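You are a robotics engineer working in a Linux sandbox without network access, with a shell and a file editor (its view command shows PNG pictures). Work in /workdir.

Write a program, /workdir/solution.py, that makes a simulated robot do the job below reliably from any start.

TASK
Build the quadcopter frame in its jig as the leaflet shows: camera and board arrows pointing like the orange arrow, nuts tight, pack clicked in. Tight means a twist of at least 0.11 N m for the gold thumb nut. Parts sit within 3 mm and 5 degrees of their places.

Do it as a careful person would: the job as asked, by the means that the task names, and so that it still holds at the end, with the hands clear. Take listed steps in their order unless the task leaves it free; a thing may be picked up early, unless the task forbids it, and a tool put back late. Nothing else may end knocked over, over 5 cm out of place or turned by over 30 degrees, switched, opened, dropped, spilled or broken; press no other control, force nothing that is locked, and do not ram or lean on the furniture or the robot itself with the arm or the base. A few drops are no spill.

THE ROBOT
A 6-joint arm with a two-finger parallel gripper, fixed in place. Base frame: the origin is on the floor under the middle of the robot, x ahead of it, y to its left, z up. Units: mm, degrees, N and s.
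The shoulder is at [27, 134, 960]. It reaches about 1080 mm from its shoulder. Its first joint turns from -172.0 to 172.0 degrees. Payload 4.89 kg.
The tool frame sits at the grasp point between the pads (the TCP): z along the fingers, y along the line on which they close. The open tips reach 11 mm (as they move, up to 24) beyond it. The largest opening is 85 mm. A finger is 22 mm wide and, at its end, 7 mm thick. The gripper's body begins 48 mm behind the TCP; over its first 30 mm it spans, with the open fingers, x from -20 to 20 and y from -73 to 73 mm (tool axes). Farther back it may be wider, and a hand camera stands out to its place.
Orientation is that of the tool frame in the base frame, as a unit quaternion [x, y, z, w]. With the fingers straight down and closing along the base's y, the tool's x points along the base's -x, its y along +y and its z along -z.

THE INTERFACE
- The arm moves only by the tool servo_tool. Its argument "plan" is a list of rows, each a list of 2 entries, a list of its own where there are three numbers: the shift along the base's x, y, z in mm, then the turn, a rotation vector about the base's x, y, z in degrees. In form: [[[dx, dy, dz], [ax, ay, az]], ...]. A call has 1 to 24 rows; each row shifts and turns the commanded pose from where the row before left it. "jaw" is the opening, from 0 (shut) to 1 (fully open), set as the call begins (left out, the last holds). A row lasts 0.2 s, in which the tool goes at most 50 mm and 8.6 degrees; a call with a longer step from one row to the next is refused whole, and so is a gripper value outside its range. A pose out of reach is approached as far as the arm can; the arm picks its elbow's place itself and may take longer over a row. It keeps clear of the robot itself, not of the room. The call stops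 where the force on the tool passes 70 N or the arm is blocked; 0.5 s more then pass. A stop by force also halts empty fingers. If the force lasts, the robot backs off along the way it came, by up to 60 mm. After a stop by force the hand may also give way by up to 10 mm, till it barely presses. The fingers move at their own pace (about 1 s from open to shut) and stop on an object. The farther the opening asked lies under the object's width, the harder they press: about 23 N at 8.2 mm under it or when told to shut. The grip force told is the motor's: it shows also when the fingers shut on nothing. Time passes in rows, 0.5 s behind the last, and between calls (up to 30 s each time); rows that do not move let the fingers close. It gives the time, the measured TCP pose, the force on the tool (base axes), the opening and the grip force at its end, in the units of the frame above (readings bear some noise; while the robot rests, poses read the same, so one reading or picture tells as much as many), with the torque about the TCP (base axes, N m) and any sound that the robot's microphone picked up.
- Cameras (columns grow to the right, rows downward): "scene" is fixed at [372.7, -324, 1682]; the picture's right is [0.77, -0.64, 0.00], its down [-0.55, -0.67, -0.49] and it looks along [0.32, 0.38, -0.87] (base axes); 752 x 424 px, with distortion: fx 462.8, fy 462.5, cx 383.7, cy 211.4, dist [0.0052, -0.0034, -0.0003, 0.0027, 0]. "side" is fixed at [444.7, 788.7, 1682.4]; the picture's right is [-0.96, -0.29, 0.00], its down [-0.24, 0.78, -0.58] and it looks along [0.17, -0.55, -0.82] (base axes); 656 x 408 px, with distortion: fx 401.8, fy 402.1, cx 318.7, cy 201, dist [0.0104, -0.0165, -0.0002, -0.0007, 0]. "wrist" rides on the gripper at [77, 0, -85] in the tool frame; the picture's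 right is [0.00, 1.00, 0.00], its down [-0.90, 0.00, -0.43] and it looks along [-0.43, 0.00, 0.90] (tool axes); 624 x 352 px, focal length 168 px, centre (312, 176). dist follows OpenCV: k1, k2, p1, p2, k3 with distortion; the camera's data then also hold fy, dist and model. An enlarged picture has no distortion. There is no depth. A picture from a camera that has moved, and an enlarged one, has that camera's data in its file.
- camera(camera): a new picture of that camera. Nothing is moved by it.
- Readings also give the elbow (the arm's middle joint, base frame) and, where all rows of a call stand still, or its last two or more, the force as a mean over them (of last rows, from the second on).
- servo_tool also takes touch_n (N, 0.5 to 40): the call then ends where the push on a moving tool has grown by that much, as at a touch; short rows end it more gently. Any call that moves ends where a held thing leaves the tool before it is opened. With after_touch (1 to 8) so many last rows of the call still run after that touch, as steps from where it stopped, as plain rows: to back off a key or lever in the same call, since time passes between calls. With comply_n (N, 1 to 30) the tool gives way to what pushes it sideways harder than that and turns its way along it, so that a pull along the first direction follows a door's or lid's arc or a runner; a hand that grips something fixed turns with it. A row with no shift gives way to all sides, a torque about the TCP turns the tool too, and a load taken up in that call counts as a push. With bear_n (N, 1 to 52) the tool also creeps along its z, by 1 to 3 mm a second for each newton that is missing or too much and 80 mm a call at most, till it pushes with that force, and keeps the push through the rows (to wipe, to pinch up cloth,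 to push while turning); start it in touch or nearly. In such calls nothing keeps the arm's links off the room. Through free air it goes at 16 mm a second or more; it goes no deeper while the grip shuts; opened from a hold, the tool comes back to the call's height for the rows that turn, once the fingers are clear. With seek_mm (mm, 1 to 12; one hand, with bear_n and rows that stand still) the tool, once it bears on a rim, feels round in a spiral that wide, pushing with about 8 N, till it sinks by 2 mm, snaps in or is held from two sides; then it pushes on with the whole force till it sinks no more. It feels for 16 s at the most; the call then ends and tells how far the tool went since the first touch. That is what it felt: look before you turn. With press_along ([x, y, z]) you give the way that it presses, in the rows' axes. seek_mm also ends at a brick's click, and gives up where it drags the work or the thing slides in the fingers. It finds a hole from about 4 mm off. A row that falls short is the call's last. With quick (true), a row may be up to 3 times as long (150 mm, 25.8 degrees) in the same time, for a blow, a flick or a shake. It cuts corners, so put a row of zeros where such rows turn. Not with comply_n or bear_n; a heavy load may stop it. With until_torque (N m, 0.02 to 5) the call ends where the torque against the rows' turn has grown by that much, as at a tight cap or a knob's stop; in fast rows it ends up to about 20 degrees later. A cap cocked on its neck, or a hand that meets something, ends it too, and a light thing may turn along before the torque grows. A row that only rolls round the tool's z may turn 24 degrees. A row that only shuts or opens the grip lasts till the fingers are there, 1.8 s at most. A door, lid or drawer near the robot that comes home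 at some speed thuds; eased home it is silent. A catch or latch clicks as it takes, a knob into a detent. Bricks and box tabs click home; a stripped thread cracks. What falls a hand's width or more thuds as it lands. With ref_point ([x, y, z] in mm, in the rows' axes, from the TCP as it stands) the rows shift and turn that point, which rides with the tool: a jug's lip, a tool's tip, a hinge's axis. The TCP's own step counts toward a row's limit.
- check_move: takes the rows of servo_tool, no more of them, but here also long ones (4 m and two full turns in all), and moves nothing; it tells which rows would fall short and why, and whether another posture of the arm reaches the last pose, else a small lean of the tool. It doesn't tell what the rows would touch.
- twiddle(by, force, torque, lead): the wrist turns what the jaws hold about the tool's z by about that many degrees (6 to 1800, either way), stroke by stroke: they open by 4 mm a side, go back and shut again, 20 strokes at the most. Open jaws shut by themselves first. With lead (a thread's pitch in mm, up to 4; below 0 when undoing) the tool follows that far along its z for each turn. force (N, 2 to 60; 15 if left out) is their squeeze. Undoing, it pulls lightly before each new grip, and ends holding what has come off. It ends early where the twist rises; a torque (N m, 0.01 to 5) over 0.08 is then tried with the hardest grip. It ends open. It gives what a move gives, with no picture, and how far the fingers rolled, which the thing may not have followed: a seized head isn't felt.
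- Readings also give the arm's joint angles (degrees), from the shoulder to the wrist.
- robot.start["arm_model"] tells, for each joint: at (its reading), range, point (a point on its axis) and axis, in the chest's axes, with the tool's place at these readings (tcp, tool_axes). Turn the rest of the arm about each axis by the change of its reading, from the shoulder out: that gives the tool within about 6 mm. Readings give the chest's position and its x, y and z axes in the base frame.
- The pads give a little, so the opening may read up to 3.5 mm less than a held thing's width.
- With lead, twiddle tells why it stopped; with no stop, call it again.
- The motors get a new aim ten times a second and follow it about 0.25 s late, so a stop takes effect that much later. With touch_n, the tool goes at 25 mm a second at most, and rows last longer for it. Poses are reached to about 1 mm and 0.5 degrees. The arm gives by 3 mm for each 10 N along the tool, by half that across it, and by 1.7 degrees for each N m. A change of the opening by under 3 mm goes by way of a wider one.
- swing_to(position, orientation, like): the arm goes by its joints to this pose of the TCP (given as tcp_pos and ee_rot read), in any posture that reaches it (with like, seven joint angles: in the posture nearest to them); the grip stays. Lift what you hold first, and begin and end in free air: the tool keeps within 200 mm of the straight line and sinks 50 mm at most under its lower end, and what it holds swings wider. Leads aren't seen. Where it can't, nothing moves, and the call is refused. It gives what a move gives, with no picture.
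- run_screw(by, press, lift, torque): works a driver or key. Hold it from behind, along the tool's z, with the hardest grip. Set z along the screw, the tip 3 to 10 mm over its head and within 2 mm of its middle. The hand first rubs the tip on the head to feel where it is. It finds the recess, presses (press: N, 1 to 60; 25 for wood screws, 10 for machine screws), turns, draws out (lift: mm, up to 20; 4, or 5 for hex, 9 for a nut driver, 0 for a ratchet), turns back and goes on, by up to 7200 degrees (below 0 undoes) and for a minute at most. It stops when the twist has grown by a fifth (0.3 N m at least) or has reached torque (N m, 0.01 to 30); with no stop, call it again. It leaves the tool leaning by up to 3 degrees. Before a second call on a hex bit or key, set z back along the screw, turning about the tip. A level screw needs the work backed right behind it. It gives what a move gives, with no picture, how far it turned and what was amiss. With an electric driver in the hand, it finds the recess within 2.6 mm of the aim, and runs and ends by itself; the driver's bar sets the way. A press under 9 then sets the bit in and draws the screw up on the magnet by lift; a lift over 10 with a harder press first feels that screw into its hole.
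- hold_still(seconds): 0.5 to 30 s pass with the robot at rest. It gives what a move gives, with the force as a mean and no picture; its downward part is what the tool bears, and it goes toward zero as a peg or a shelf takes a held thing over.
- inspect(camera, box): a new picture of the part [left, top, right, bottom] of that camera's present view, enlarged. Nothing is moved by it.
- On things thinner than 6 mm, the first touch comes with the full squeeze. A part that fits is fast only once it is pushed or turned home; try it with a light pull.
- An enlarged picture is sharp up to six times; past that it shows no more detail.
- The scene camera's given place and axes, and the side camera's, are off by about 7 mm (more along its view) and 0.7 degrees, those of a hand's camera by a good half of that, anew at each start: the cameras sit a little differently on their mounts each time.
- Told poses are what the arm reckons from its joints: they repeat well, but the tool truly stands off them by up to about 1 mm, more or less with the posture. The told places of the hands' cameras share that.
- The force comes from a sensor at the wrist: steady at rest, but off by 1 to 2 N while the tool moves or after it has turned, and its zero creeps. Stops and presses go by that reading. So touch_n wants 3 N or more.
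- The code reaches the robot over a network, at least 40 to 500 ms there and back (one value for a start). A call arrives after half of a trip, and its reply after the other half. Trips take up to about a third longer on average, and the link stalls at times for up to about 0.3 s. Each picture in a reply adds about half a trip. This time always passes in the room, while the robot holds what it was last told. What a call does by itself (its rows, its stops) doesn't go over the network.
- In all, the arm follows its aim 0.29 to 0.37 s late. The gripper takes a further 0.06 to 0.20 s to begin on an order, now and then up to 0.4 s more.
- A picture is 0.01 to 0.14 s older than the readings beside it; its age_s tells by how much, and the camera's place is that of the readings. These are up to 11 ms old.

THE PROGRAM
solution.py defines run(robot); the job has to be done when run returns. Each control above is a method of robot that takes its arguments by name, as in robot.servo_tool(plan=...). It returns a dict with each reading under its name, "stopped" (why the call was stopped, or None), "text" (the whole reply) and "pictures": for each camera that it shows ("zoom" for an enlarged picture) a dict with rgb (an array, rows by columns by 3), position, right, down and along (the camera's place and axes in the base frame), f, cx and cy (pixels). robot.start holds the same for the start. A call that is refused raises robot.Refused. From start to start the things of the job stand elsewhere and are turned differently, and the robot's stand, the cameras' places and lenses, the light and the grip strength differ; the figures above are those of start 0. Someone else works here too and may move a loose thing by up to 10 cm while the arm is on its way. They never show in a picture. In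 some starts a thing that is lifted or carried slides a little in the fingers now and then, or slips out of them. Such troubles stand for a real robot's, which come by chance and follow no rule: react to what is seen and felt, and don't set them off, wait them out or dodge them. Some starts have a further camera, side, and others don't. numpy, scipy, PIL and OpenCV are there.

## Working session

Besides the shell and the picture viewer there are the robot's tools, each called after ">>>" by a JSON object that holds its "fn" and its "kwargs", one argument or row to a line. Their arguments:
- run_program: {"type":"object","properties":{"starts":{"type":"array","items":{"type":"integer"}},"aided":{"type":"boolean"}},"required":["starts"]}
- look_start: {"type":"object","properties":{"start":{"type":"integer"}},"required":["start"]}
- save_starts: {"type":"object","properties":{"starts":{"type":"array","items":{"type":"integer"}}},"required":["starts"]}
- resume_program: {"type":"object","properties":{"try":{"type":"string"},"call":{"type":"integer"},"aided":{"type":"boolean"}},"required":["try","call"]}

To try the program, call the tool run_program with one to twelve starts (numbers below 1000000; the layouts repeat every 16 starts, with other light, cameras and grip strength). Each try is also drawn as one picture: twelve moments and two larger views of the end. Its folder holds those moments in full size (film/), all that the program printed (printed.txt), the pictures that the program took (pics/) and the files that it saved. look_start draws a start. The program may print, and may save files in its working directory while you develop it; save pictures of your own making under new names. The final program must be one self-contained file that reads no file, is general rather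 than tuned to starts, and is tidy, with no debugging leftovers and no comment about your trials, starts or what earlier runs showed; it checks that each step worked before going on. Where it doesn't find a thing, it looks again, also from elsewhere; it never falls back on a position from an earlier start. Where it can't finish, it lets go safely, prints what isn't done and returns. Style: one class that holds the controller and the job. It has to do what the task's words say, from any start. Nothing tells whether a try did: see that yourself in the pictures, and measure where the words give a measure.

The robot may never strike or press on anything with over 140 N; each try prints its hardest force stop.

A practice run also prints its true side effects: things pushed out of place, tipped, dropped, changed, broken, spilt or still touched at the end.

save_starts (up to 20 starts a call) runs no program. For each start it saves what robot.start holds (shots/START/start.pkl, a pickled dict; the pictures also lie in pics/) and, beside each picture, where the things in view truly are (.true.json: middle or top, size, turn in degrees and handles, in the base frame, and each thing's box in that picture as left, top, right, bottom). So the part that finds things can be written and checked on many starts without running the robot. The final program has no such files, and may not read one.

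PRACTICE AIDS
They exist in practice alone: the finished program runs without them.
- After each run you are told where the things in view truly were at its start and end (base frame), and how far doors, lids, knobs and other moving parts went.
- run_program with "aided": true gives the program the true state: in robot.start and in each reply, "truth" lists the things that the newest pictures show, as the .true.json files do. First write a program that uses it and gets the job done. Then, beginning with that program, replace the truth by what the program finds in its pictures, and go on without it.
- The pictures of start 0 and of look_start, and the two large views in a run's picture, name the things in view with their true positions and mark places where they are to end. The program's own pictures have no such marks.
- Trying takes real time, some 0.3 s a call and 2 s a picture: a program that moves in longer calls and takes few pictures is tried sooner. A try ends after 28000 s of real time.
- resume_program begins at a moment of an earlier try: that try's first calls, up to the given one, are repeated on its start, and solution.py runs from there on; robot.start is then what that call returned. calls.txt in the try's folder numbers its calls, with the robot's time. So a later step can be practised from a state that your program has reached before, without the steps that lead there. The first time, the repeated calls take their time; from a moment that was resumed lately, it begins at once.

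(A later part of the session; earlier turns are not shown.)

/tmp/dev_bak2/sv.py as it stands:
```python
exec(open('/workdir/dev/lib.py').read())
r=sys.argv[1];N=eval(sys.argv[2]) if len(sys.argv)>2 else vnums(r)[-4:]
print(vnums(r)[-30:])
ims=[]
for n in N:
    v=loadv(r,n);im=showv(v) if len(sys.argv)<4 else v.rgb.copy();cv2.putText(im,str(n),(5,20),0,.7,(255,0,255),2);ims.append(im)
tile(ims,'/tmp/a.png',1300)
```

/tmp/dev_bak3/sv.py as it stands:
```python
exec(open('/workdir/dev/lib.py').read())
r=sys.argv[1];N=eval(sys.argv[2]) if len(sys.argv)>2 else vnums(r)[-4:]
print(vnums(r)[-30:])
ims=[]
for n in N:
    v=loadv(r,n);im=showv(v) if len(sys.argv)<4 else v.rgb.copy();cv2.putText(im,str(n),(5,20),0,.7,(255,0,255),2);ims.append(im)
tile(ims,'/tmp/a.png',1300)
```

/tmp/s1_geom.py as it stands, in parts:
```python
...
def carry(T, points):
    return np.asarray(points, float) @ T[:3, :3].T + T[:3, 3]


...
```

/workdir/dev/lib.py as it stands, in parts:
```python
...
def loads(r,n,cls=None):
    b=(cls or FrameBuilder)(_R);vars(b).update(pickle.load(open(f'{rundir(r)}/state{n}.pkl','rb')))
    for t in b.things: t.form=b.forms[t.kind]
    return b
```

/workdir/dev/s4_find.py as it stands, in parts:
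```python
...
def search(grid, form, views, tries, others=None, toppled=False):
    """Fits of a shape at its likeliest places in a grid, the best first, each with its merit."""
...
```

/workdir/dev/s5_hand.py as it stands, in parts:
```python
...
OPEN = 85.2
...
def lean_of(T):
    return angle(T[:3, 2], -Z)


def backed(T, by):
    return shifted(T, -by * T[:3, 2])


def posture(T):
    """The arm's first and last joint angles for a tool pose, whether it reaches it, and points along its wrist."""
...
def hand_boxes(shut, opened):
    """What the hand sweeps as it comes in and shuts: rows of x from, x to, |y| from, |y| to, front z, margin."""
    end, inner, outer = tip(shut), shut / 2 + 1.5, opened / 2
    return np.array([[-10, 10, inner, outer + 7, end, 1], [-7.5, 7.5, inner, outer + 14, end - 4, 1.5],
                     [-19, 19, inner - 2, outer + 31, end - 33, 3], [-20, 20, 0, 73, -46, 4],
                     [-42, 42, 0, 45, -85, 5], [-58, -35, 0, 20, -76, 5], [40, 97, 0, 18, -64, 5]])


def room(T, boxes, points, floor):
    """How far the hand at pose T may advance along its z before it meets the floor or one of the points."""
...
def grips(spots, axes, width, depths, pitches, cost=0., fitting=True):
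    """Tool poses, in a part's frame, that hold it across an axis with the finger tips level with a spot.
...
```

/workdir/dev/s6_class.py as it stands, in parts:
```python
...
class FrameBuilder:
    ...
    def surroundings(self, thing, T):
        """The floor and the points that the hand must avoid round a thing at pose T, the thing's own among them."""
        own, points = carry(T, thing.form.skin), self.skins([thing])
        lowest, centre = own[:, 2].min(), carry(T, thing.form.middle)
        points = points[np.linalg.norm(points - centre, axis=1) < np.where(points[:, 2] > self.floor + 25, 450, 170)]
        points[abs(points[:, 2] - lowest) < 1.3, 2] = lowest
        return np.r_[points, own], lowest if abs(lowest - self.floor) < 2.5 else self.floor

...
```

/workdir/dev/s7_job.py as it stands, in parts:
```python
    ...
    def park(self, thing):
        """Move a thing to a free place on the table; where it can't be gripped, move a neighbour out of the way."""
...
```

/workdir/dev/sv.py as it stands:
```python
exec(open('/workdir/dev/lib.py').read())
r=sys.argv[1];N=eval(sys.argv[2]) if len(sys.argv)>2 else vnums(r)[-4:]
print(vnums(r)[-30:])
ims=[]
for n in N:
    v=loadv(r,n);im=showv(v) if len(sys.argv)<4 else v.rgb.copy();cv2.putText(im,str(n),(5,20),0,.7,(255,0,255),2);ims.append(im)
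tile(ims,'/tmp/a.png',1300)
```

```bash
cd /workdir; cat > dev/sm.py <<'EOF'
import sys,glob,re
for d in sorted(glob.glob('/workdir/runs/'+sys.argv[1]+'*')):
    print('==',d.split('/')[-1]);out=[]
    for l in open(d+'/log.txt'):
        m=re.match(r'\s*(\d+)\s+(\S+)\s+(.*)',l)
        if not m: continue
        n,t,s=m.groups();k=re.search(r'<(\w+)',s);k=k[1][:3] if k else ''
        if s.startswith('pick'): 
            p=re.search(r'pitch(\S+) d(\S+)',s)
            if s.endswith('False'): out.append(f'PICKFAIL({k})@{n}')
        elif s.startswith('examine') and '-> False' in s: out.append(f'EXFAIL({k})@{n}')
        elif s.startswith('park'): out.append(f'park({k})')
        elif s.startswith('plan_parking') and s.endswith('None'): out.append(f'NOPARK({k})@{n}')
        elif s.startswith('inserted'): out.append('i'+s.split()[1][:-1])
        elif s.startswith('sought'): out.append('SOUGHT'+s.split()[1][:-1])
        elif s.startswith('insert ') and s.endswith('False'): out.append(f'INSFAIL@{n}')
        elif s.startswith('put_aside'): out.append(f'ASIDE@{n}')
        elif s.startswith('fit_part'): out.append(s.split()[1]+'|')
        elif 'left the tool' in s: out.append(f'SLIP@{n}')
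        elif s.startswith('tighten') and s.endswith('False'): out.append(f'TIGHTFAIL@{n}')
        elif s.startswith('*') and 'heard' in s: out.append('['+re.search(r'heard:? *([^/]*)',s)[1].strip()[:14]+f']@{n}')
        elif s.startswith('*') and 'stopped' in s and 'TOUCH' not in s and 'twiddle' not in s: out.append(f'STOP@{n}')
    o=[]
    for x in out:
        if o and x.split('@')[0]==o[-1].split('@')[0] and x.startswith('NOPARK'): continue
        o.append(x)
    print(' '.join(o))
EOF
python dev/sm.py 021
```

```text
== 021_start14
i-0.3 bottom| i0.3 arm| i0.3 arm| park(arm) i1.3 arm| SLIP@181 park(arm) i0.4 arm| i0.0 clamp| i0.2 blue| i0.2 green| i-0.0 purple| park(aer) i0.1 aerial| i-1.2 camera| i0.2 clip| i3.7 nut| i3.8 nut| i3.7 nut| i3.7 nut| [snap]@460 i0.5 pack|
== 021_start211
EXFAIL(aer)@55 EXFAIL(arm)@107 park(nut) NOPARK(nut)@133 park(nut) park(nut) park(arm) park(cam) i-0.3 bottom| i-0.0 arm| i0.2 arm| EXFAIL(arm)@267 park(arm) i0.1 arm| EXFAIL(arm)@322 EXFAIL(arm)@346 EXFAIL(arm)@370 EXFAIL(arm)@394 park(arm) i-0.4 arm| i-0.1 clamp| i0.2 blue| i-0.2 green| i-0.1 purple| park(aer) park(aer) i-0.3 aerial| i-0.5 camera| i-0.4 clip| i3.2 nut| i4.0 nut| i4.1 nut| park(nut) i3.5 nut| [snap]@761 i-0.4 pack|
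== 021_start212
EXFAIL(arm)@59 park(nut) park(arm) park(cli) i4.5 i0.0 bottom| i2.3 i2.7 STOP@169 SOUGHT2.4 i2.4 i2.4 STOP@180 SOUGHT2.5 i2.5 i2.6 SOUGHT2.3 INSFAIL@192 ASIDE@196 i1.0 arm| i0.9 arm| park(arm) i0.4 arm| park(arm) i-0.2 arm| i0.4 clamp| i0.1 blue| i0.1 green| i0.4 purple| i0.2 aerial| i-0.0 camera| i0.1 clip| i4.0 nut| i3.5 nut| i3.4 nut| park(nut) park(nut) i3.4 nut| [snap]@567 i-0.1 pack|
== 021_start214
EXFAIL(arm)@91 EXFAIL(arm)@111 i5.2 i3.1 STOP@141 SOUGHT-0.6 bottom| i0.2 arm| SLIP@189 INSFAIL@189 ASIDE@190 EXFAIL(arm)@194 i0.1 arm| park(arm) i-0.1 arm| park(arm) i0.3 arm| i0.0 clamp| i0.8 blue| i0.0 green| i0.2 purple| i-0.2 aerial| SLIP@414 INSFAIL@414 ASIDE@415 EXFAIL(cam)@420 SLIP@443 INSFAIL@443 ASIDE@444 EXFAIL(cam)@448 i0.4 camera| i-0.2 clip| i5.0 nut| i2.9 nut| park(nut) i3.2 nut| park(nut) i4.0 nut| [snap]@628 i0.2 pack|
== 021_start215
park(nut) park(aer) park(arm) i0.0 bottom| i0.6 arm| i0.7 arm| EXFAIL(arm)@182 park(arm) i0.4 arm| park(arm) park(arm) i0.4 arm| i0.1 clamp| i0.0 blue| i0.4 green| i0.4 purple| i0.1 aerial| i-0.9 camera| i0.0 clip| i3.2 nut| i4.1 nut| i3.1 nut| i5.4 nut| [snap]@496 i-0.1 pack|
== 021_start217
EXFAIL(nut)@51 EXFAIL(arm)@59 EXFAIL(arm)@79 park(bot) park(arm) park(aer) i3.7 i0.0 bottom| i0.4 arm| i-0.6 arm| park(arm) i-0.1 arm| park(arm) i0.6 arm| i0.0 clamp| i0.1 blue| i0.1 green| i0.2 purple| i-0.4 aerial| i0.5 camera| i4.0 i4.0 STOP@423 SOUGHT-0.0 clip| i3.6 nut| i4.3 nut| i4.5 nut| park(nut) park(nut) i3.9 nut| [snap]@577 i-0.0 pack|
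== 021_start219
park(cli) i0.6 bottom| i0.4 arm| i0.2 arm| i0.9 arm| park(arm) i0.1 arm| i0.3 clamp| i-0.0 blue| PICKFAIL(gre)@260 i0.7 green| i0.3 purple| i15.2 i0.3 aerial| EXFAIL(cam)@330 i4.7 i21.2 STOP@365 SOUGHT5.3 i-0.1 camera| i0.1 clip| i3.9 nut| i3.0 nut| i4.3 nut| park(nut) i4.6 nut| park(pac) [snap]@520 i0.7 pack|
== 021_start223
EXFAIL(arm)@87 EXFAIL(arm)@99 EXFAIL(arm)@103 EXFAIL(arm)@107 park(nut) park(cli) park(cam) EXFAIL(arm)@169 park(arm) i2.8 i-0.8 bottom| i1.2 arm| park(arm) i0.1 arm| park(arm) i-0.3 arm| park(arm) i1.2 arm| i-0.0 clamp| i0.3 blue| i0.5 green| i0.5 purple| i-1.3 aerial| i0.3 camera| i0.0 clip| i4.5 nut| i4.0 nut| park(nut) i3.7 nut| NOPARK(nut)@567 park(nut) NOPARK(nut)@571 park(nut) NOPARK(nut)@575 park(nut) NOPARK(nut)@579 park(nut) NOPARK(nut)@583 park(nut) NOPARK(nut)@587 park(nut) NOPARK(nut)@591 park(nut) NOPARK(nut)@595 park(nut) NOPARK(nut)@599 park(nut) NOPARK(nut)@603 park(nut) PICKFAIL(nut)@611 park(nut) NOPARK(nut)@615 park(nut) NOPARK(nut)@619 park(nut) NOPARK(nut)@623 park(nut)
```

```bash
cd /workdir/dev; cat > t14.py <<'EOF'
exec(open('/workdir/dev/lib.py').read())
b=loads('021_start223',563)
t=[t for t in b.things if t.kind=='nut' and t.loose][0]
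ar=b.surroundings(t,t.T);print(ar[1],carry(t.T,t.form.skin)[:,2].min(),t.T)
for o in b.things: print(o.kind,carry(o.T,o.form.middle).round(0),o.loose)
for g in b.grips['nut']:
    T=t.T@g.T
    if lean_of(T)<60 and posture(T).stretch<815 and abs(posture(T).last)<170:
        r=room(T,hand_boxes(g.width,min(OPEN,g.width+5)),*ar)
        if r>-8: print('   w',g.width,'pitch',g.pitch,'lean %.0f'%lean_of(T),'stretch %.0f %.0f last %.0f'%(posture(T).stretch,posture(backed(T,25)).stretch,posture(T).last),'room %.1f'%r,'least',g.least,T[:3,1])
EOF
python t14.py; grep -n "pick <nut\|plan_parking <nut.*plan" ../runs/021_start223/log.txt | tail -3 | cut -c1-250; sed -n '/^ 60[7-9]/,/^ 612/p' ../runs/021_start223/log.txt | cut -c1-250;  python sv.py 021_start223 "[565,567,569,571]" | tail -1
```

```text
739.2498696219305 739.2498696219305 [[   0.     -0.     -1.    975.78]
 [   0.      1.     -0.   -227.46]
 [   1.      0.      0.    747.25]
 [   0.      0.      0.      1.  ]]
jig [845.  50. 751.] False
leaflet [1086.    3.  871.] False
board tray [ 848. -239.  754.] False
arm tray [844. 340. 749.] False
plate tray [646.  10. 750.] False
clamp [845.  51. 765.] False
pack [ 643. -360.  755.] True
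purple [845.  50. 787.] False
blue [845.  50. 771.] False
green [845.  50. 779.] False
aerial [845. 148. 784.] False
bottom [845.  50. 778.] False
camera [845. -26. 775.] False
clip [845.  50. 799.] False
nut [866. 120. 801.] False
nut [824. 120. 801.] False
arm [893.  98. 778.] False
nut [866. -20. 800.] False
arm [797.  99. 779.] False
arm [797.   3. 778.] False
nut [ 970. -227.  747.] True
arm [893.   2. 778.] False
   w 16 pitch 75 lean 21 stretch 784 781 last -25 room -6.4 least -1.5 [-0.    0.97  0.26]
   w 16 pitch 75 lean 21 stretch 784 781 last 155 room -6.4 least -1.5 [ 0.   -0.97 -0.26]
   w 16 pitch 60 lean 30 stretch 711 699 last -23 room -4.7 least -1.5 [-0.  1.  0.]
   w 16 pitch 75 lean 15 stretch 766 760 last -23 room -2.1 least -1.5 [-0.  1.  0.]
   w 16 pitch 75 lean 15 stretch 766 760 last 157 room -2.1 least -1.5 [ 0. -1. -0.]
   w 16 pitch 60 lean 30 stretch 711 699 last 157 room -4.7 least -1.5 [ 0. -1. -0.]
   w 16 pitch 75 lean 21 stretch 753 746 last -23 room -6.7 least -1.5 [-0.    0.97 -0.26]
   w 16 pitch 75 lean 21 stretch 753 746 last 157 room -6.7 least -1.5 [ 0.   -0.97  0.26]
426: 553 1487.1   pick <nut [ 732.6 -431.1  745.6] yaw 107 tilt 0> <plan w16 at[ 0.  0. 30.] pitch0 d4.3 gap7 c0.0> -> True
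515: 607 1744.1     plan_parking <nut [ 970.6 -227.9  746.8] yaw 180 tilt 90> -> <plan w16 at[ 21. -12.   5.] pitch90 d-1.2 gap2.5 c4.4>
517: 611 1754.0     pick <nut [ 970.6 -227.9  746.8] yaw 180 tilt 90> <plan w16 at[ 21. -12.   5.] pitch90 d-1.2 gap2.5 c4.4> -> False
 607 1744.1     best_fit <nut [ 970.2 -227.5  747.7] yaw -180 tilt 89> (<..>,<..>) 25 -> <fit 0.64 m0.64 seen271 [[ 965.09 -227.85  746.79] [126.1   1.2 127.2]]>
 607 1744.1     vote 11.22 0.01
 607 1744.1   examine <nut [ 970.2 -227.5  747.7] yaw -180 tilt 89> [[ 954.77 -223.84  807.12] [  0.  165.4  -5.3]] -> True <nut [ 970.6 -227.9  746.8] yaw 180 tilt 90>
 607 1744.1     plan_parking <nut [ 970.6 -227.9  746.8] yaw 180 tilt 90> -> <plan w16 at[ 21. -12.   5.] pitch90 d-1.2 gap2.5 c4.4>
 610 1752.5       * servo_tool {'touch_n': 7} z774.20 F [ 0.3  0.2 -0.8] M [-0.07  0.05 -0.03] w 20.90 | stopped in row 7: TOUCH
 611 1754.0     pick <nut [ 970.6 -227.9  746.8] yaw 180 tilt 90> <plan w16 at[ 21. -12.   5.] pitch90 d-1.2 gap2.5 c4.4> -> False
 611 1754.0   park <nut [ 970.6 -227.9  746.8] yaw 180 tilt 90> -> None
 611 1754.0   loose_ones nut -> (<nut [ 970.6 -227.9  746.8] yaw 180 tilt 90>)
 615 1760.1     best_fit <nut [ 970.6 -227.9  746.8] yaw 180 tilt 90> (<..>,<..>) 25 -> <fit 0.60 m0.60 seen261 [[ 964.62 -227.37  747.91] [-126.8   -0.3 -127.6]]>
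 615 1760.1     vote 9.43 0.01
 615 1760.1   examine <nut [ 970.6 -227.9  746.8] yaw 180 tilt 90> [[ 970.43 -215.65  767.98] [  0.3 173.4 -46.5]] -> True <nut [ 970.1 -227.3  747.9] yaw -180 tilt 90>
 615 1760.1       plan_parking <nut [ 970.1 -227.3  747.9] yaw -180 tilt 90> 60 -> None
 615 1760.1     plan_parking <nut [ 970.1 -227.3  747.9] yaw -180 tilt 90> -> None
 615 1760.1   park <nut [ 970.1 -227.3  747.9] yaw -180 tilt 90> -> None
 615 1760.1   loose_ones nut -> (<nut [ 970.1 -227.3  747.9] yaw -180 tilt 90>)
 619 1768.1     best_fit <nut [ 970.1 -227.3  747.9] yaw -180 tilt 90> (<..>,<..>) 25 -> <fit 0.60 m0.60 seen261 [[ 964.65 -227.33  747.85] [68.7 69.5 69.3]]>
 619 1768.1     vote 9.92 0.00
 619 1768.1   examine <nut [ 970.1 -227.3  747.9] yaw -180 tilt 90> [[ 970.21 -196.9   800.58] [  0.2 173.4 -46.5]] -> True <nut [ 970.1 -227.3  747.9] yaw -180 tilt 90>
 619 1768.1       plan_parking <nut [ 970.1 -227.3  747.9] yaw -180 tilt 90> 60 -> None
 619 1768.1     plan_parking <nut [ 970.1 -227.3  747.9] yaw -180 tilt 90> -> None
 619 1768.1   park <nut [ 970.1 -227.3  747.9] yaw -180 tilt 90> -> None
 619 1768.1   loose_ones nut -> (<nut [ 970.1 -227.3  747.9] yaw -180 tilt 90>)
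 623 1776.1     best_fit <nut [ 970.1 -227.3  747.9] yaw -180 tilt 90> (<..>,<..>) 25 -> <fit 0.58 m0.58 seen261 [[ 964.91 -227.52  747.69] [126.5   1.6 127.1]]>
 623 1776.1     vote 7.72 0.00
 623 1776.1   examine <nut [ 970.1 -227.3  747.9] yaw -180 tilt 90> [[ 969.63 -196.34  801.75] [  0.2 173.4 -46.5]] -> True <nut [ 970.4 -227.5  747.7] yaw -180 tilt 90>
 623 1776.1       plan_parking <nut [ 970.4 -227.5  747.7] yaw -180 tilt 90> 60 -> None
 623 1776.1     plan_parking <nut [ 970.4 -227.5  747.7] yaw -180 tilt 90> -> None
 623 1776.1   park <nut [ 970.4 -227.5  747.7] yaw -180 tilt 90> -> None
 623 1776.1 Traceback (most recent call last):
  File "solution.py", line 1614, in work
    self.build()
    ~~~~~~~~~~^^
  File "solution.py", line 1607, in build
    self.fit_part(kind, seat, entry)
    ~~~~~~~~~~~~~^^^^^^^^^^^^^^^^^^^
  File "solution.py", line 1728, in g
    r = f(self, *a, **k)
  File "solution.py", line 1598, in fit_part
    raise RuntimeError(f"the {kind} could not be fitted")
RuntimeError: the nut could not be fitted

[557, 563, 565, 567, 569, 571, 573, 575, 577, 579, 581, 583, 585, 587, 589, 591, 593, 595, 597, 599, 601, 603, 605, 607, 613, 615, 617, 619, 621, 623]
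```

View /tmp/a.png

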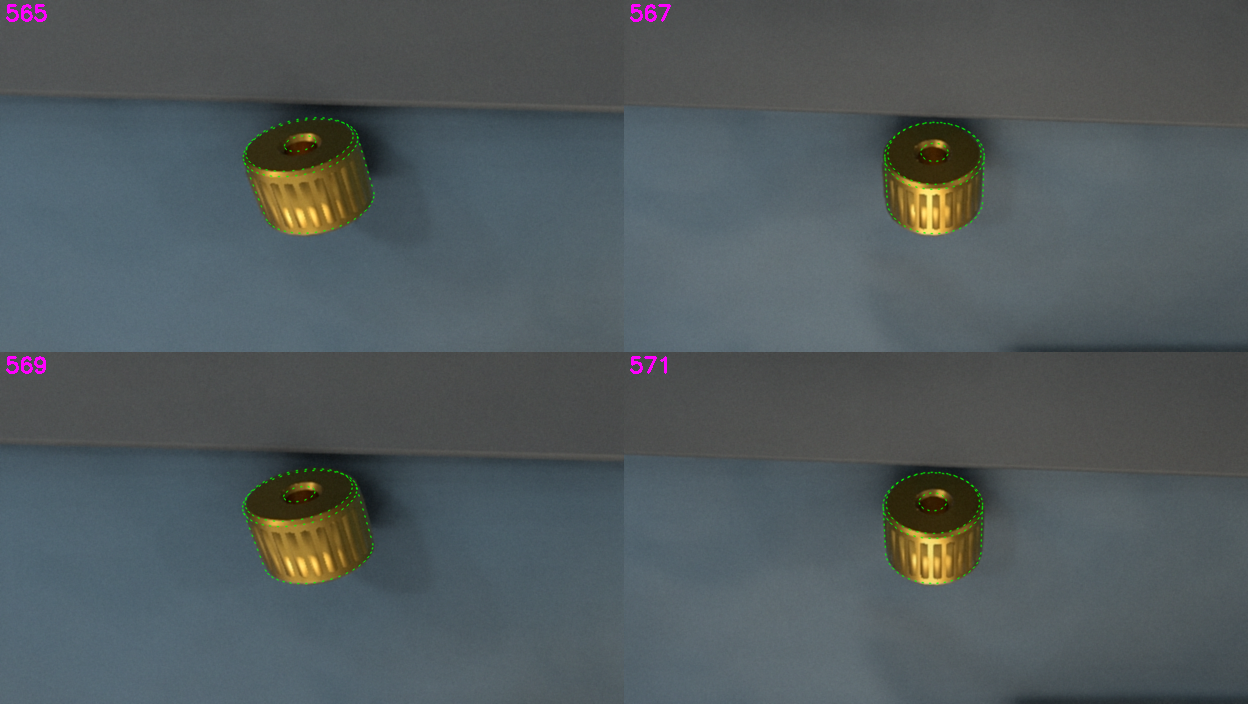

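```bash
cd /workdir; sed -n '/^ 13[0-9]/,/^ 215/p' runs/021_start212/log.txt | grep -v "see_held\|best_fit" | cut -c1-200 | head -60; echo; grep "in place\|fit_part\|frame\|inserted" runs/021_start219/log.txt | cut -c1-200
```

```text
 135  302.2   * servo_tool {} z865.60 F [-4.   7.  -3.5] M [-0.89 -0.6  -0.1 ] w 61.50 | mean force: [-3.92, 6.86, -3.52]
 137  305.8   * servo_tool {} z905.60 F [-2.   6.4 -2.8] M [-0.59 -0.28 -0.22] w 61.50 | mean force: [-2.16, 6.47, -2.84]
 144  320.5   frame <fit 0.63 m0.00 seen4891 [[844.23  99.52 755.71] [ 0.1  0.3 89.8]]> [[-0.45  0.02 -0.17] [ 0.2  0.1 -0.2]]
 144  320.5 fit_part bottom [[0. 0. 0.] [0. 0. 0.]] 5.50 -> None
 144  320.5 CHECKPOINT 144 done 1 cpu 34
 144  320.5   loose_ones arm -> (<arm [906.8 604.  759. ] yaw 171 tilt 1>,<arm [674.3 452.  759.2] yaw 120 tilt 0>,<arm [746.6 352.3 763.9] yaw -87 tilt 14>,<arm [859.2 435.6 768.6] yaw -171 tilt 22>)
 145  327.5     * servo_tool {} z843.80 F [-3.1  5.2 -2.9] M [-0.66 -0.47 -0.08] w 85.20 | 
 146  330.8     * servo_tool {} z820.20 F [-4.   7.  -3.1] M [-0.9  -0.61 -0.11] w 85.20 | mean force: [-3.92, 7.41, -3.18]
 148  333.3     * servo_tool {} z820.30 F [-3.9  7.3 -3.4] M [-0.96 -0.59 -0.11] w 85.20 | mean force: [-4.06, 6.83, -3.67]
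 149  333.3   examine <arm [674.3 452.  759.2] yaw 120 tilt 0> [[689.71 425.27 766.63] [155.8 -90.   -0. ]] -> True <arm [674.  450.1 759.8] yaw 120 tilt 1>
 150  336.0     * servo_tool {} z811.40 F [-4.   6.9 -3.4] M [-0.88 -0.61 -0.1 ] w 29.70 | mean force: [-3.9, 6.68, -3.2]
 151  337.3     * servo_tool {} z811.40 F [-4.   6.8 -3.2] M [-0.86 -0.59 -0.1 ] w 29.70 | mean force: [-3.95, 6.7, -3.24]
 155  345.0   pick <arm [674.  450.1 759.8] yaw 120 tilt 1> <plan w15.6 at[37.  0. 27.] pitch0 d2.2 gap7 c0.8> -> True
 156  351.7     * servo_tool {} z838.50 F [ 3.3 -5.1  2. ] M [0.67 0.52 0.08] w 15.90 | 
 157  353.8     * servo_tool {} z817.60 F [ 3.4 -5.3  2.5] M [0.71 0.53 0.1 ] w 15.90 | mean force: [3.38, -5.51, 2.12]
 158  353.8     line up [[ 2.34 -1.53  3.23] [-0.1  5.1  0.4]]
 159  356.9     * servo_tool {} z816.80 F [ 3.6 -5.5  2.2] M [0.73 0.59 0.1 ] w 15.90 | mean force: [3.69, -5.4, 2.32]
 160  356.9     line up [[-0.44  0.13 -0.1 ] [ 0.1  0.3 -0.1]]
 161  362.7     * servo_tool {'touch_n': 5.0} z783.90 F [-0.2  0.1  0.3] M [ 0.   -0.06  0.01] w 15.90 | stopped in row 21: TOUCH
 161  362.7     inserted 2.32
 163  366.0     line up [[-0.55  0.16  0.15] [ 0.1  0.2 -0.2]]
 165  368.7     line up [[0.62 0.84 0.88] [ 0.1  0.4 -0.1]]
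 167  371.5     line up [[-0.39 -0.7  -0.51] [-0.1 -0.3  0.4]]
 168  377.2     * servo_tool {'touch_n': 5.5} z783.90 F [0.7 0.8 0.6] M [ 0.    0.04 -0.02] w 15.90 | stopped in row 21: TOUCH
 168  377.2     inserted 2.72
 169  383.5     * servo_tool {'bear_n': 8, 'press_along': [0, 0, -1], 'seek_mm': 2} z784.00 F [-1.8  0.6  0.9] M [0.01 0.02 0.  ] w 15.90 | mean force: [-0.61, 1.18, 7.16] / the tool went since the fi
 169  383.5     sought 2.42
 171  386.8     line up [[ 0.51  1.39 -0.38] [-0.5  0.3 -0. ]]
 173  389.5     line up [[ 0.5   0.44 -0.04] [-0.2 -0.1 -0. ]]
 174  395.3     * servo_tool {'touch_n': 6.0} z783.80 F [ 0.  -0.3  1.4] M [ 0.09 -0.07  0.02] w 15.90 | stopped in row 21: TOUCH
 174  395.3     inserted 2.44
 176  398.6     line up [[-1.25  0.36  0.05] [-0.2 -0.  -0. ]]
 178  401.4     line up [[-0.09 -0.26 -0.4 ] [-0.2 -0.1 -0. ]]
 179  407.1     * servo_tool {'touch_n': 6.5} z783.70 F [1.  1.5 0.5] M [-0.03  0.06  0.01] w 15.90 | stopped in row 21: TOUCH
 179  407.1     inserted 2.40
 180  413.2     * servo_tool {'bear_n': 8, 'press_along': [0, 0, -1], 'seek_mm': 2} z783.80 F [-0.2 -1.6  0.2] M [0.1  0.   0.02] w 15.90 | mean force: [-0.95, -0.03, 6.55] / the tool went since the f
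 180  413.2     sought 2.54
 182  416.4     line up [[-1.64  1.78 -0.66] [-0.6  0.1  0. ]]
 184  419.4     line up [[-0.04 -0.67  0.61] [ 0.1 -0.1 -0. ]]
 185  425.2     * servo_tool {'touch_n': 7.0} z783.80 F [ 0.5 -0.4  1.2] M [0.1  0.04 0.  ] w 15.90 | stopped in row 21: TOUCH
 185  425.2     inserted 2.59
 187  428.5     line up [[-0.45  0.72 -0.7 ] [ 0.  -0.2  0. ]]
 189  431.2     line up [[ 0.1  -0.11 -0.15] [ 0.  -0.2 -0. ]]
 190  437.1     * servo_tool {'touch_n': 7.5} z783.90 F [0.8 0.8 1.5] M [0.04 0.02 0.02] w 15.90 | stopped in row 21: TOUCH
 190  437.1     inserted 2.60
 191  454.9     * servo_tool {'bear_n': 8, 'press_along': [0, 0, -1], 'seek_mm': 2} z783.90 F [-2.5  3.8  8.3] M [0.22 0.2  0.08] w 15.90 | mean force: [0.29, 2.05, 7.48] / the tool went since the fir
 191  454.9     sought 2.39
 192  458.2   insert [[844.24  99.53 758.71] [ -0.2   0.1 -45.2]] 33 -> False
 196  469.1     set_down [[704.25 517.48 740.59] [   0.3    0.  -105.3]] -> None
 196  469.1   put_aside -> None
 196  469.1   loose_ones arm -> (<arm [906.8 604.  759. ] yaw 171 tilt 1>,<arm [686.3 452.  759.4] yaw -105 tilt 0>,<arm [746.6 352.3 763.9] yaw -87 tilt 14>,<arm [859.2 435.6 768.6] yaw -171 tilt 22>
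 200  474.4   examine <arm [686.3 452.  759.4] yaw -105 tilt 0> [[694.4  481.73 766.9 ] [-143.1 -109.2   -0.4]] -> True <arm [685.7 452.  759.7] yaw -105 tilt 1>
 206  486.2   pick <arm [685.7 452.  759.7] yaw -105 tilt 1> <plan w15.6 at[37.  0. 27.] pitch0 d2.2 gap7 c0.7> -> True
 208  491.6     line up [[-0.27  0.15  0.59] [-0.3  0.1 -0.2]]
 209  497.7     * servo_tool {'touch_n': 5.0} z784.10 F [ 0.4 -0.2 -0.3] M [0.02 0.03 0.01] w 15.90 | stopped in row 21: TOUCH
 209  497.7     inserted 1.05
 209  497.7   insert [[844.24  99.53 758.71] [ -0.2   0.1 -45.2]] 33 -> True
 213  503.3   in place <fit 0.56 m0.00 seen440 [[844.31  99.89 760.24] [  0.    0.5 -45.5]]> [[-0.21  0.3   1.53] [ 0.   0.4 -0.3]]
 213  503.3 fit_part arm [[0. 0. 3.] [ 0.  0. 45.]] 33 -> None
 213  503.3 CHECKPOINT 213 done 2 cpu 37

 104  180.6     inserted 0.63
 119  205.7   frame <fit 0.60 m0.00 seen4970 [[845.03  -0.38 755.83] [ 0.1  0.1 89.6]]> [[-0.05  0.18  0.12] [ 0.1 -0.  -0.2]]
 119  205.7 fit_part bottom [[0. 0. 0.] [0. 0. 0.]] 5.50 -> None
 134  232.8     inserted 0.46
 138  237.6   in place <fit 0.57 m0.00 seen437 [[845.35  -0.19 759.89] [  0.2   0.4 -45.6]]> [[0.08 0.36 1.07] [ 0.1  0.4 -0.2]]
 138  237.6 fit_part arm [[0. 0. 3.] [ 0.  0. 45.]] 33 -> None
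 154  268.3     inserted 0.21
 158  273.4   in place <fit 0.57 m0.00 seen452 [[844.74  -0.49 759.07] [-0.1  0.  44.9]]> [[-0.28  0.14  0.24] [-0.2 -0.   0.2]]
 158  273.4 fit_part arm [[0. 0. 3.] [  0.   0. 135.]] 33 -> None
 175  301.4     inserted 0.92
 179  305.3   in place <fit 0.68 m0.00 seen467 [[845.48  -0.56 759.3 ] [  1.5   0.1 134.6]]> [[-0.44 -0.19  0.47] [ 0.5 -1.  -0. ]]
 179  305.3 fit_part arm [[0. 0. 3.] [  -0.   -0. -135.]] 33 -> None
 209  360.5     inserted 0.16
 213  364.6   in place <fit 0.61 m0.00 seen444 [[845.83   0.13 758.71] [  -0.2   -0.2 -135.3]]> [[-0.92  0.19 -0.11] [ 0.2 -0.1  0.1]]
 213  364.6 fit_part arm [[0. 0. 3.] [  0.   0. -45.]] 33 -> None
 226  385.7     inserted 0.36
 230  389.6   in place <fit 0.79 m0.00 seen391 [[845.27  -0.4  763.88] [-0.1  0.3 89.7]]> [[-0.01 -0.22  0.05] [0.  0.3 0. ]]
 230  389.6 fit_part clamp [[0. 0. 8.] [0. 0. 0.]] 28 -> None
 246  417.8     inserted -0.02
 250  421.7   in place <fit 0.82 m0.00 seen438 [[845.17   0.02 766.64] [ -0.3  -0.2 -90.3]]> [[-0.42  0.12 -0.19] [-0.  -0.3  0. ]]
 250  421.7 fit_part blue [[ 0.  0. 11.] [0. 0. 0.]] 25 -> None
 276  467.2     inserted 0.74
 280  471.3   in place <fit 0.79 m0.00 seen459 [[845.43  -0.91 774.64] [ -0.2  -0.1 -90.7]]> [[ 0.51  0.38 -0.19] [ 0.  -0.2 -0.4]]
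 280  471.3 fit_part green [[ 0.  0. 19.] [0. 0. 0.]] 17 -> None
 295  493.5     inserted 0.39
 299  498.1   in place <fit 0.85 m0.00 seen475 [[844.99  -0.67 782.71] [ -0.1  -0.1 -90.5]]> [[ 0.28 -0.08 -0.12] [ 0.1 -0.1 -0.1]]
 299  498.1 fit_part purple [[ 0.  0. 27.] [0. 0. 0.]] 9 -> None
 315  528.4     inserted 15.28
 321  539.9     inserted 0.30
 325  543.9   in place <fit 0.65 m0.00 seen429 [[845.12  69.08 759.13] [ -2.9  -0.8 -90.3]]> [[ 0.53 -0.34  0.26] [-1.2 -2.4  0.1]]
 325  543.9 fit_part aerial [[-70.   0.   3.] [0. 0. 0.]] 43 -> None
 357  604.1     inserted 4.78
 364  616.2     inserted 21.25
 371  635.8     inserted -0.13
 375  639.7   in place <fit 0.67 m0.00 seen361 [[844.9  -69.95 758.14] [ -0.2   0.  -90.3]]> [[-0.44  0.29 -0.66] [-0.  -0.1  0. ]]
 375  639.7 fit_part camera [[70.  0.  3.] [0. 0. 0.]] 43 -> None
 392  665.7     inserted 0.10
 396  670.0   in place <fit 0.77 m0.00 seen958 [[844.57  -0.47 791.52] [ -0.1   0.2 -90.2]]> [[ 0.07 -0.52 -0.31] [-0.1 -0.   0.1]]
 396  670.0 fit_part clip [[ 0.  0. 36.] [0. 0. 0.]] 10 -> None
 409  691.1     inserted 3.99
 414  854.3   in place <fit 0.86 m0.00 seen148 [[866.29 -70.39 794.9 ] [  0.2  -0.  149.7]]> [[-0.47 -0.43  0.14] [ 0.  -0.1  0. ]]
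 414  854.3 fit_part nut [[70. 21. 39.] [0. 0. 0.]] 7 -> None
 427  876.7     inserted 3.05
 432 1041.8   in place <fit 0.84 m0.00 seen148 [[824.35  69.86 794.88] [  0.2  -0.2 179.7]]> [[ 0.17 -0.13 -0.02] [-0.1 -0.   0. ]]
 432 1041.8 fit_part nut [[-70. -21.  39.] [0. 0. 0.]] 7 -> None
 447 1069.5     inserted 4.32
 452 1234.9   in place <fit 0.83 m0.00 seen148 [[866.24  69.44 794.97] [  0.2   0.1 119.6]]> [[0.11 0.26 0.14] [ 0.1 -0.  -0. ]]
 452 1234.9 fit_part nut [[-70.  21.  39.] [0. 0. 0.]] 7 -> None
 481 1288.5     inserted 4.64
 486 1455.6   in place <fit 0.83 m0.00 seen148 [[824.   -69.95 794.68] [  0.4   0.4 179.6]]> [[-0.33 -0.32 -0.14] [ 0.3 -0.1 -0. ]]
 486 1455.6 fit_part nut [[ 70. -21.  39.] [0. 0. 0.]] 7 -> None
 520 1530.3     inserted 0.73
 524 1534.3   in place <fit 0.82 m0.00 seen172 [[844.94   0.1  795.25] [ -0.9  -0.6 -90.4]]> [[-0.5  -0.16  0.43] [-0.1 -1.  -0. ]]
 524 1534.3 fit_part pack [[ 0.  0. 39.] [0. 0. 0.]] 11 -> None
```

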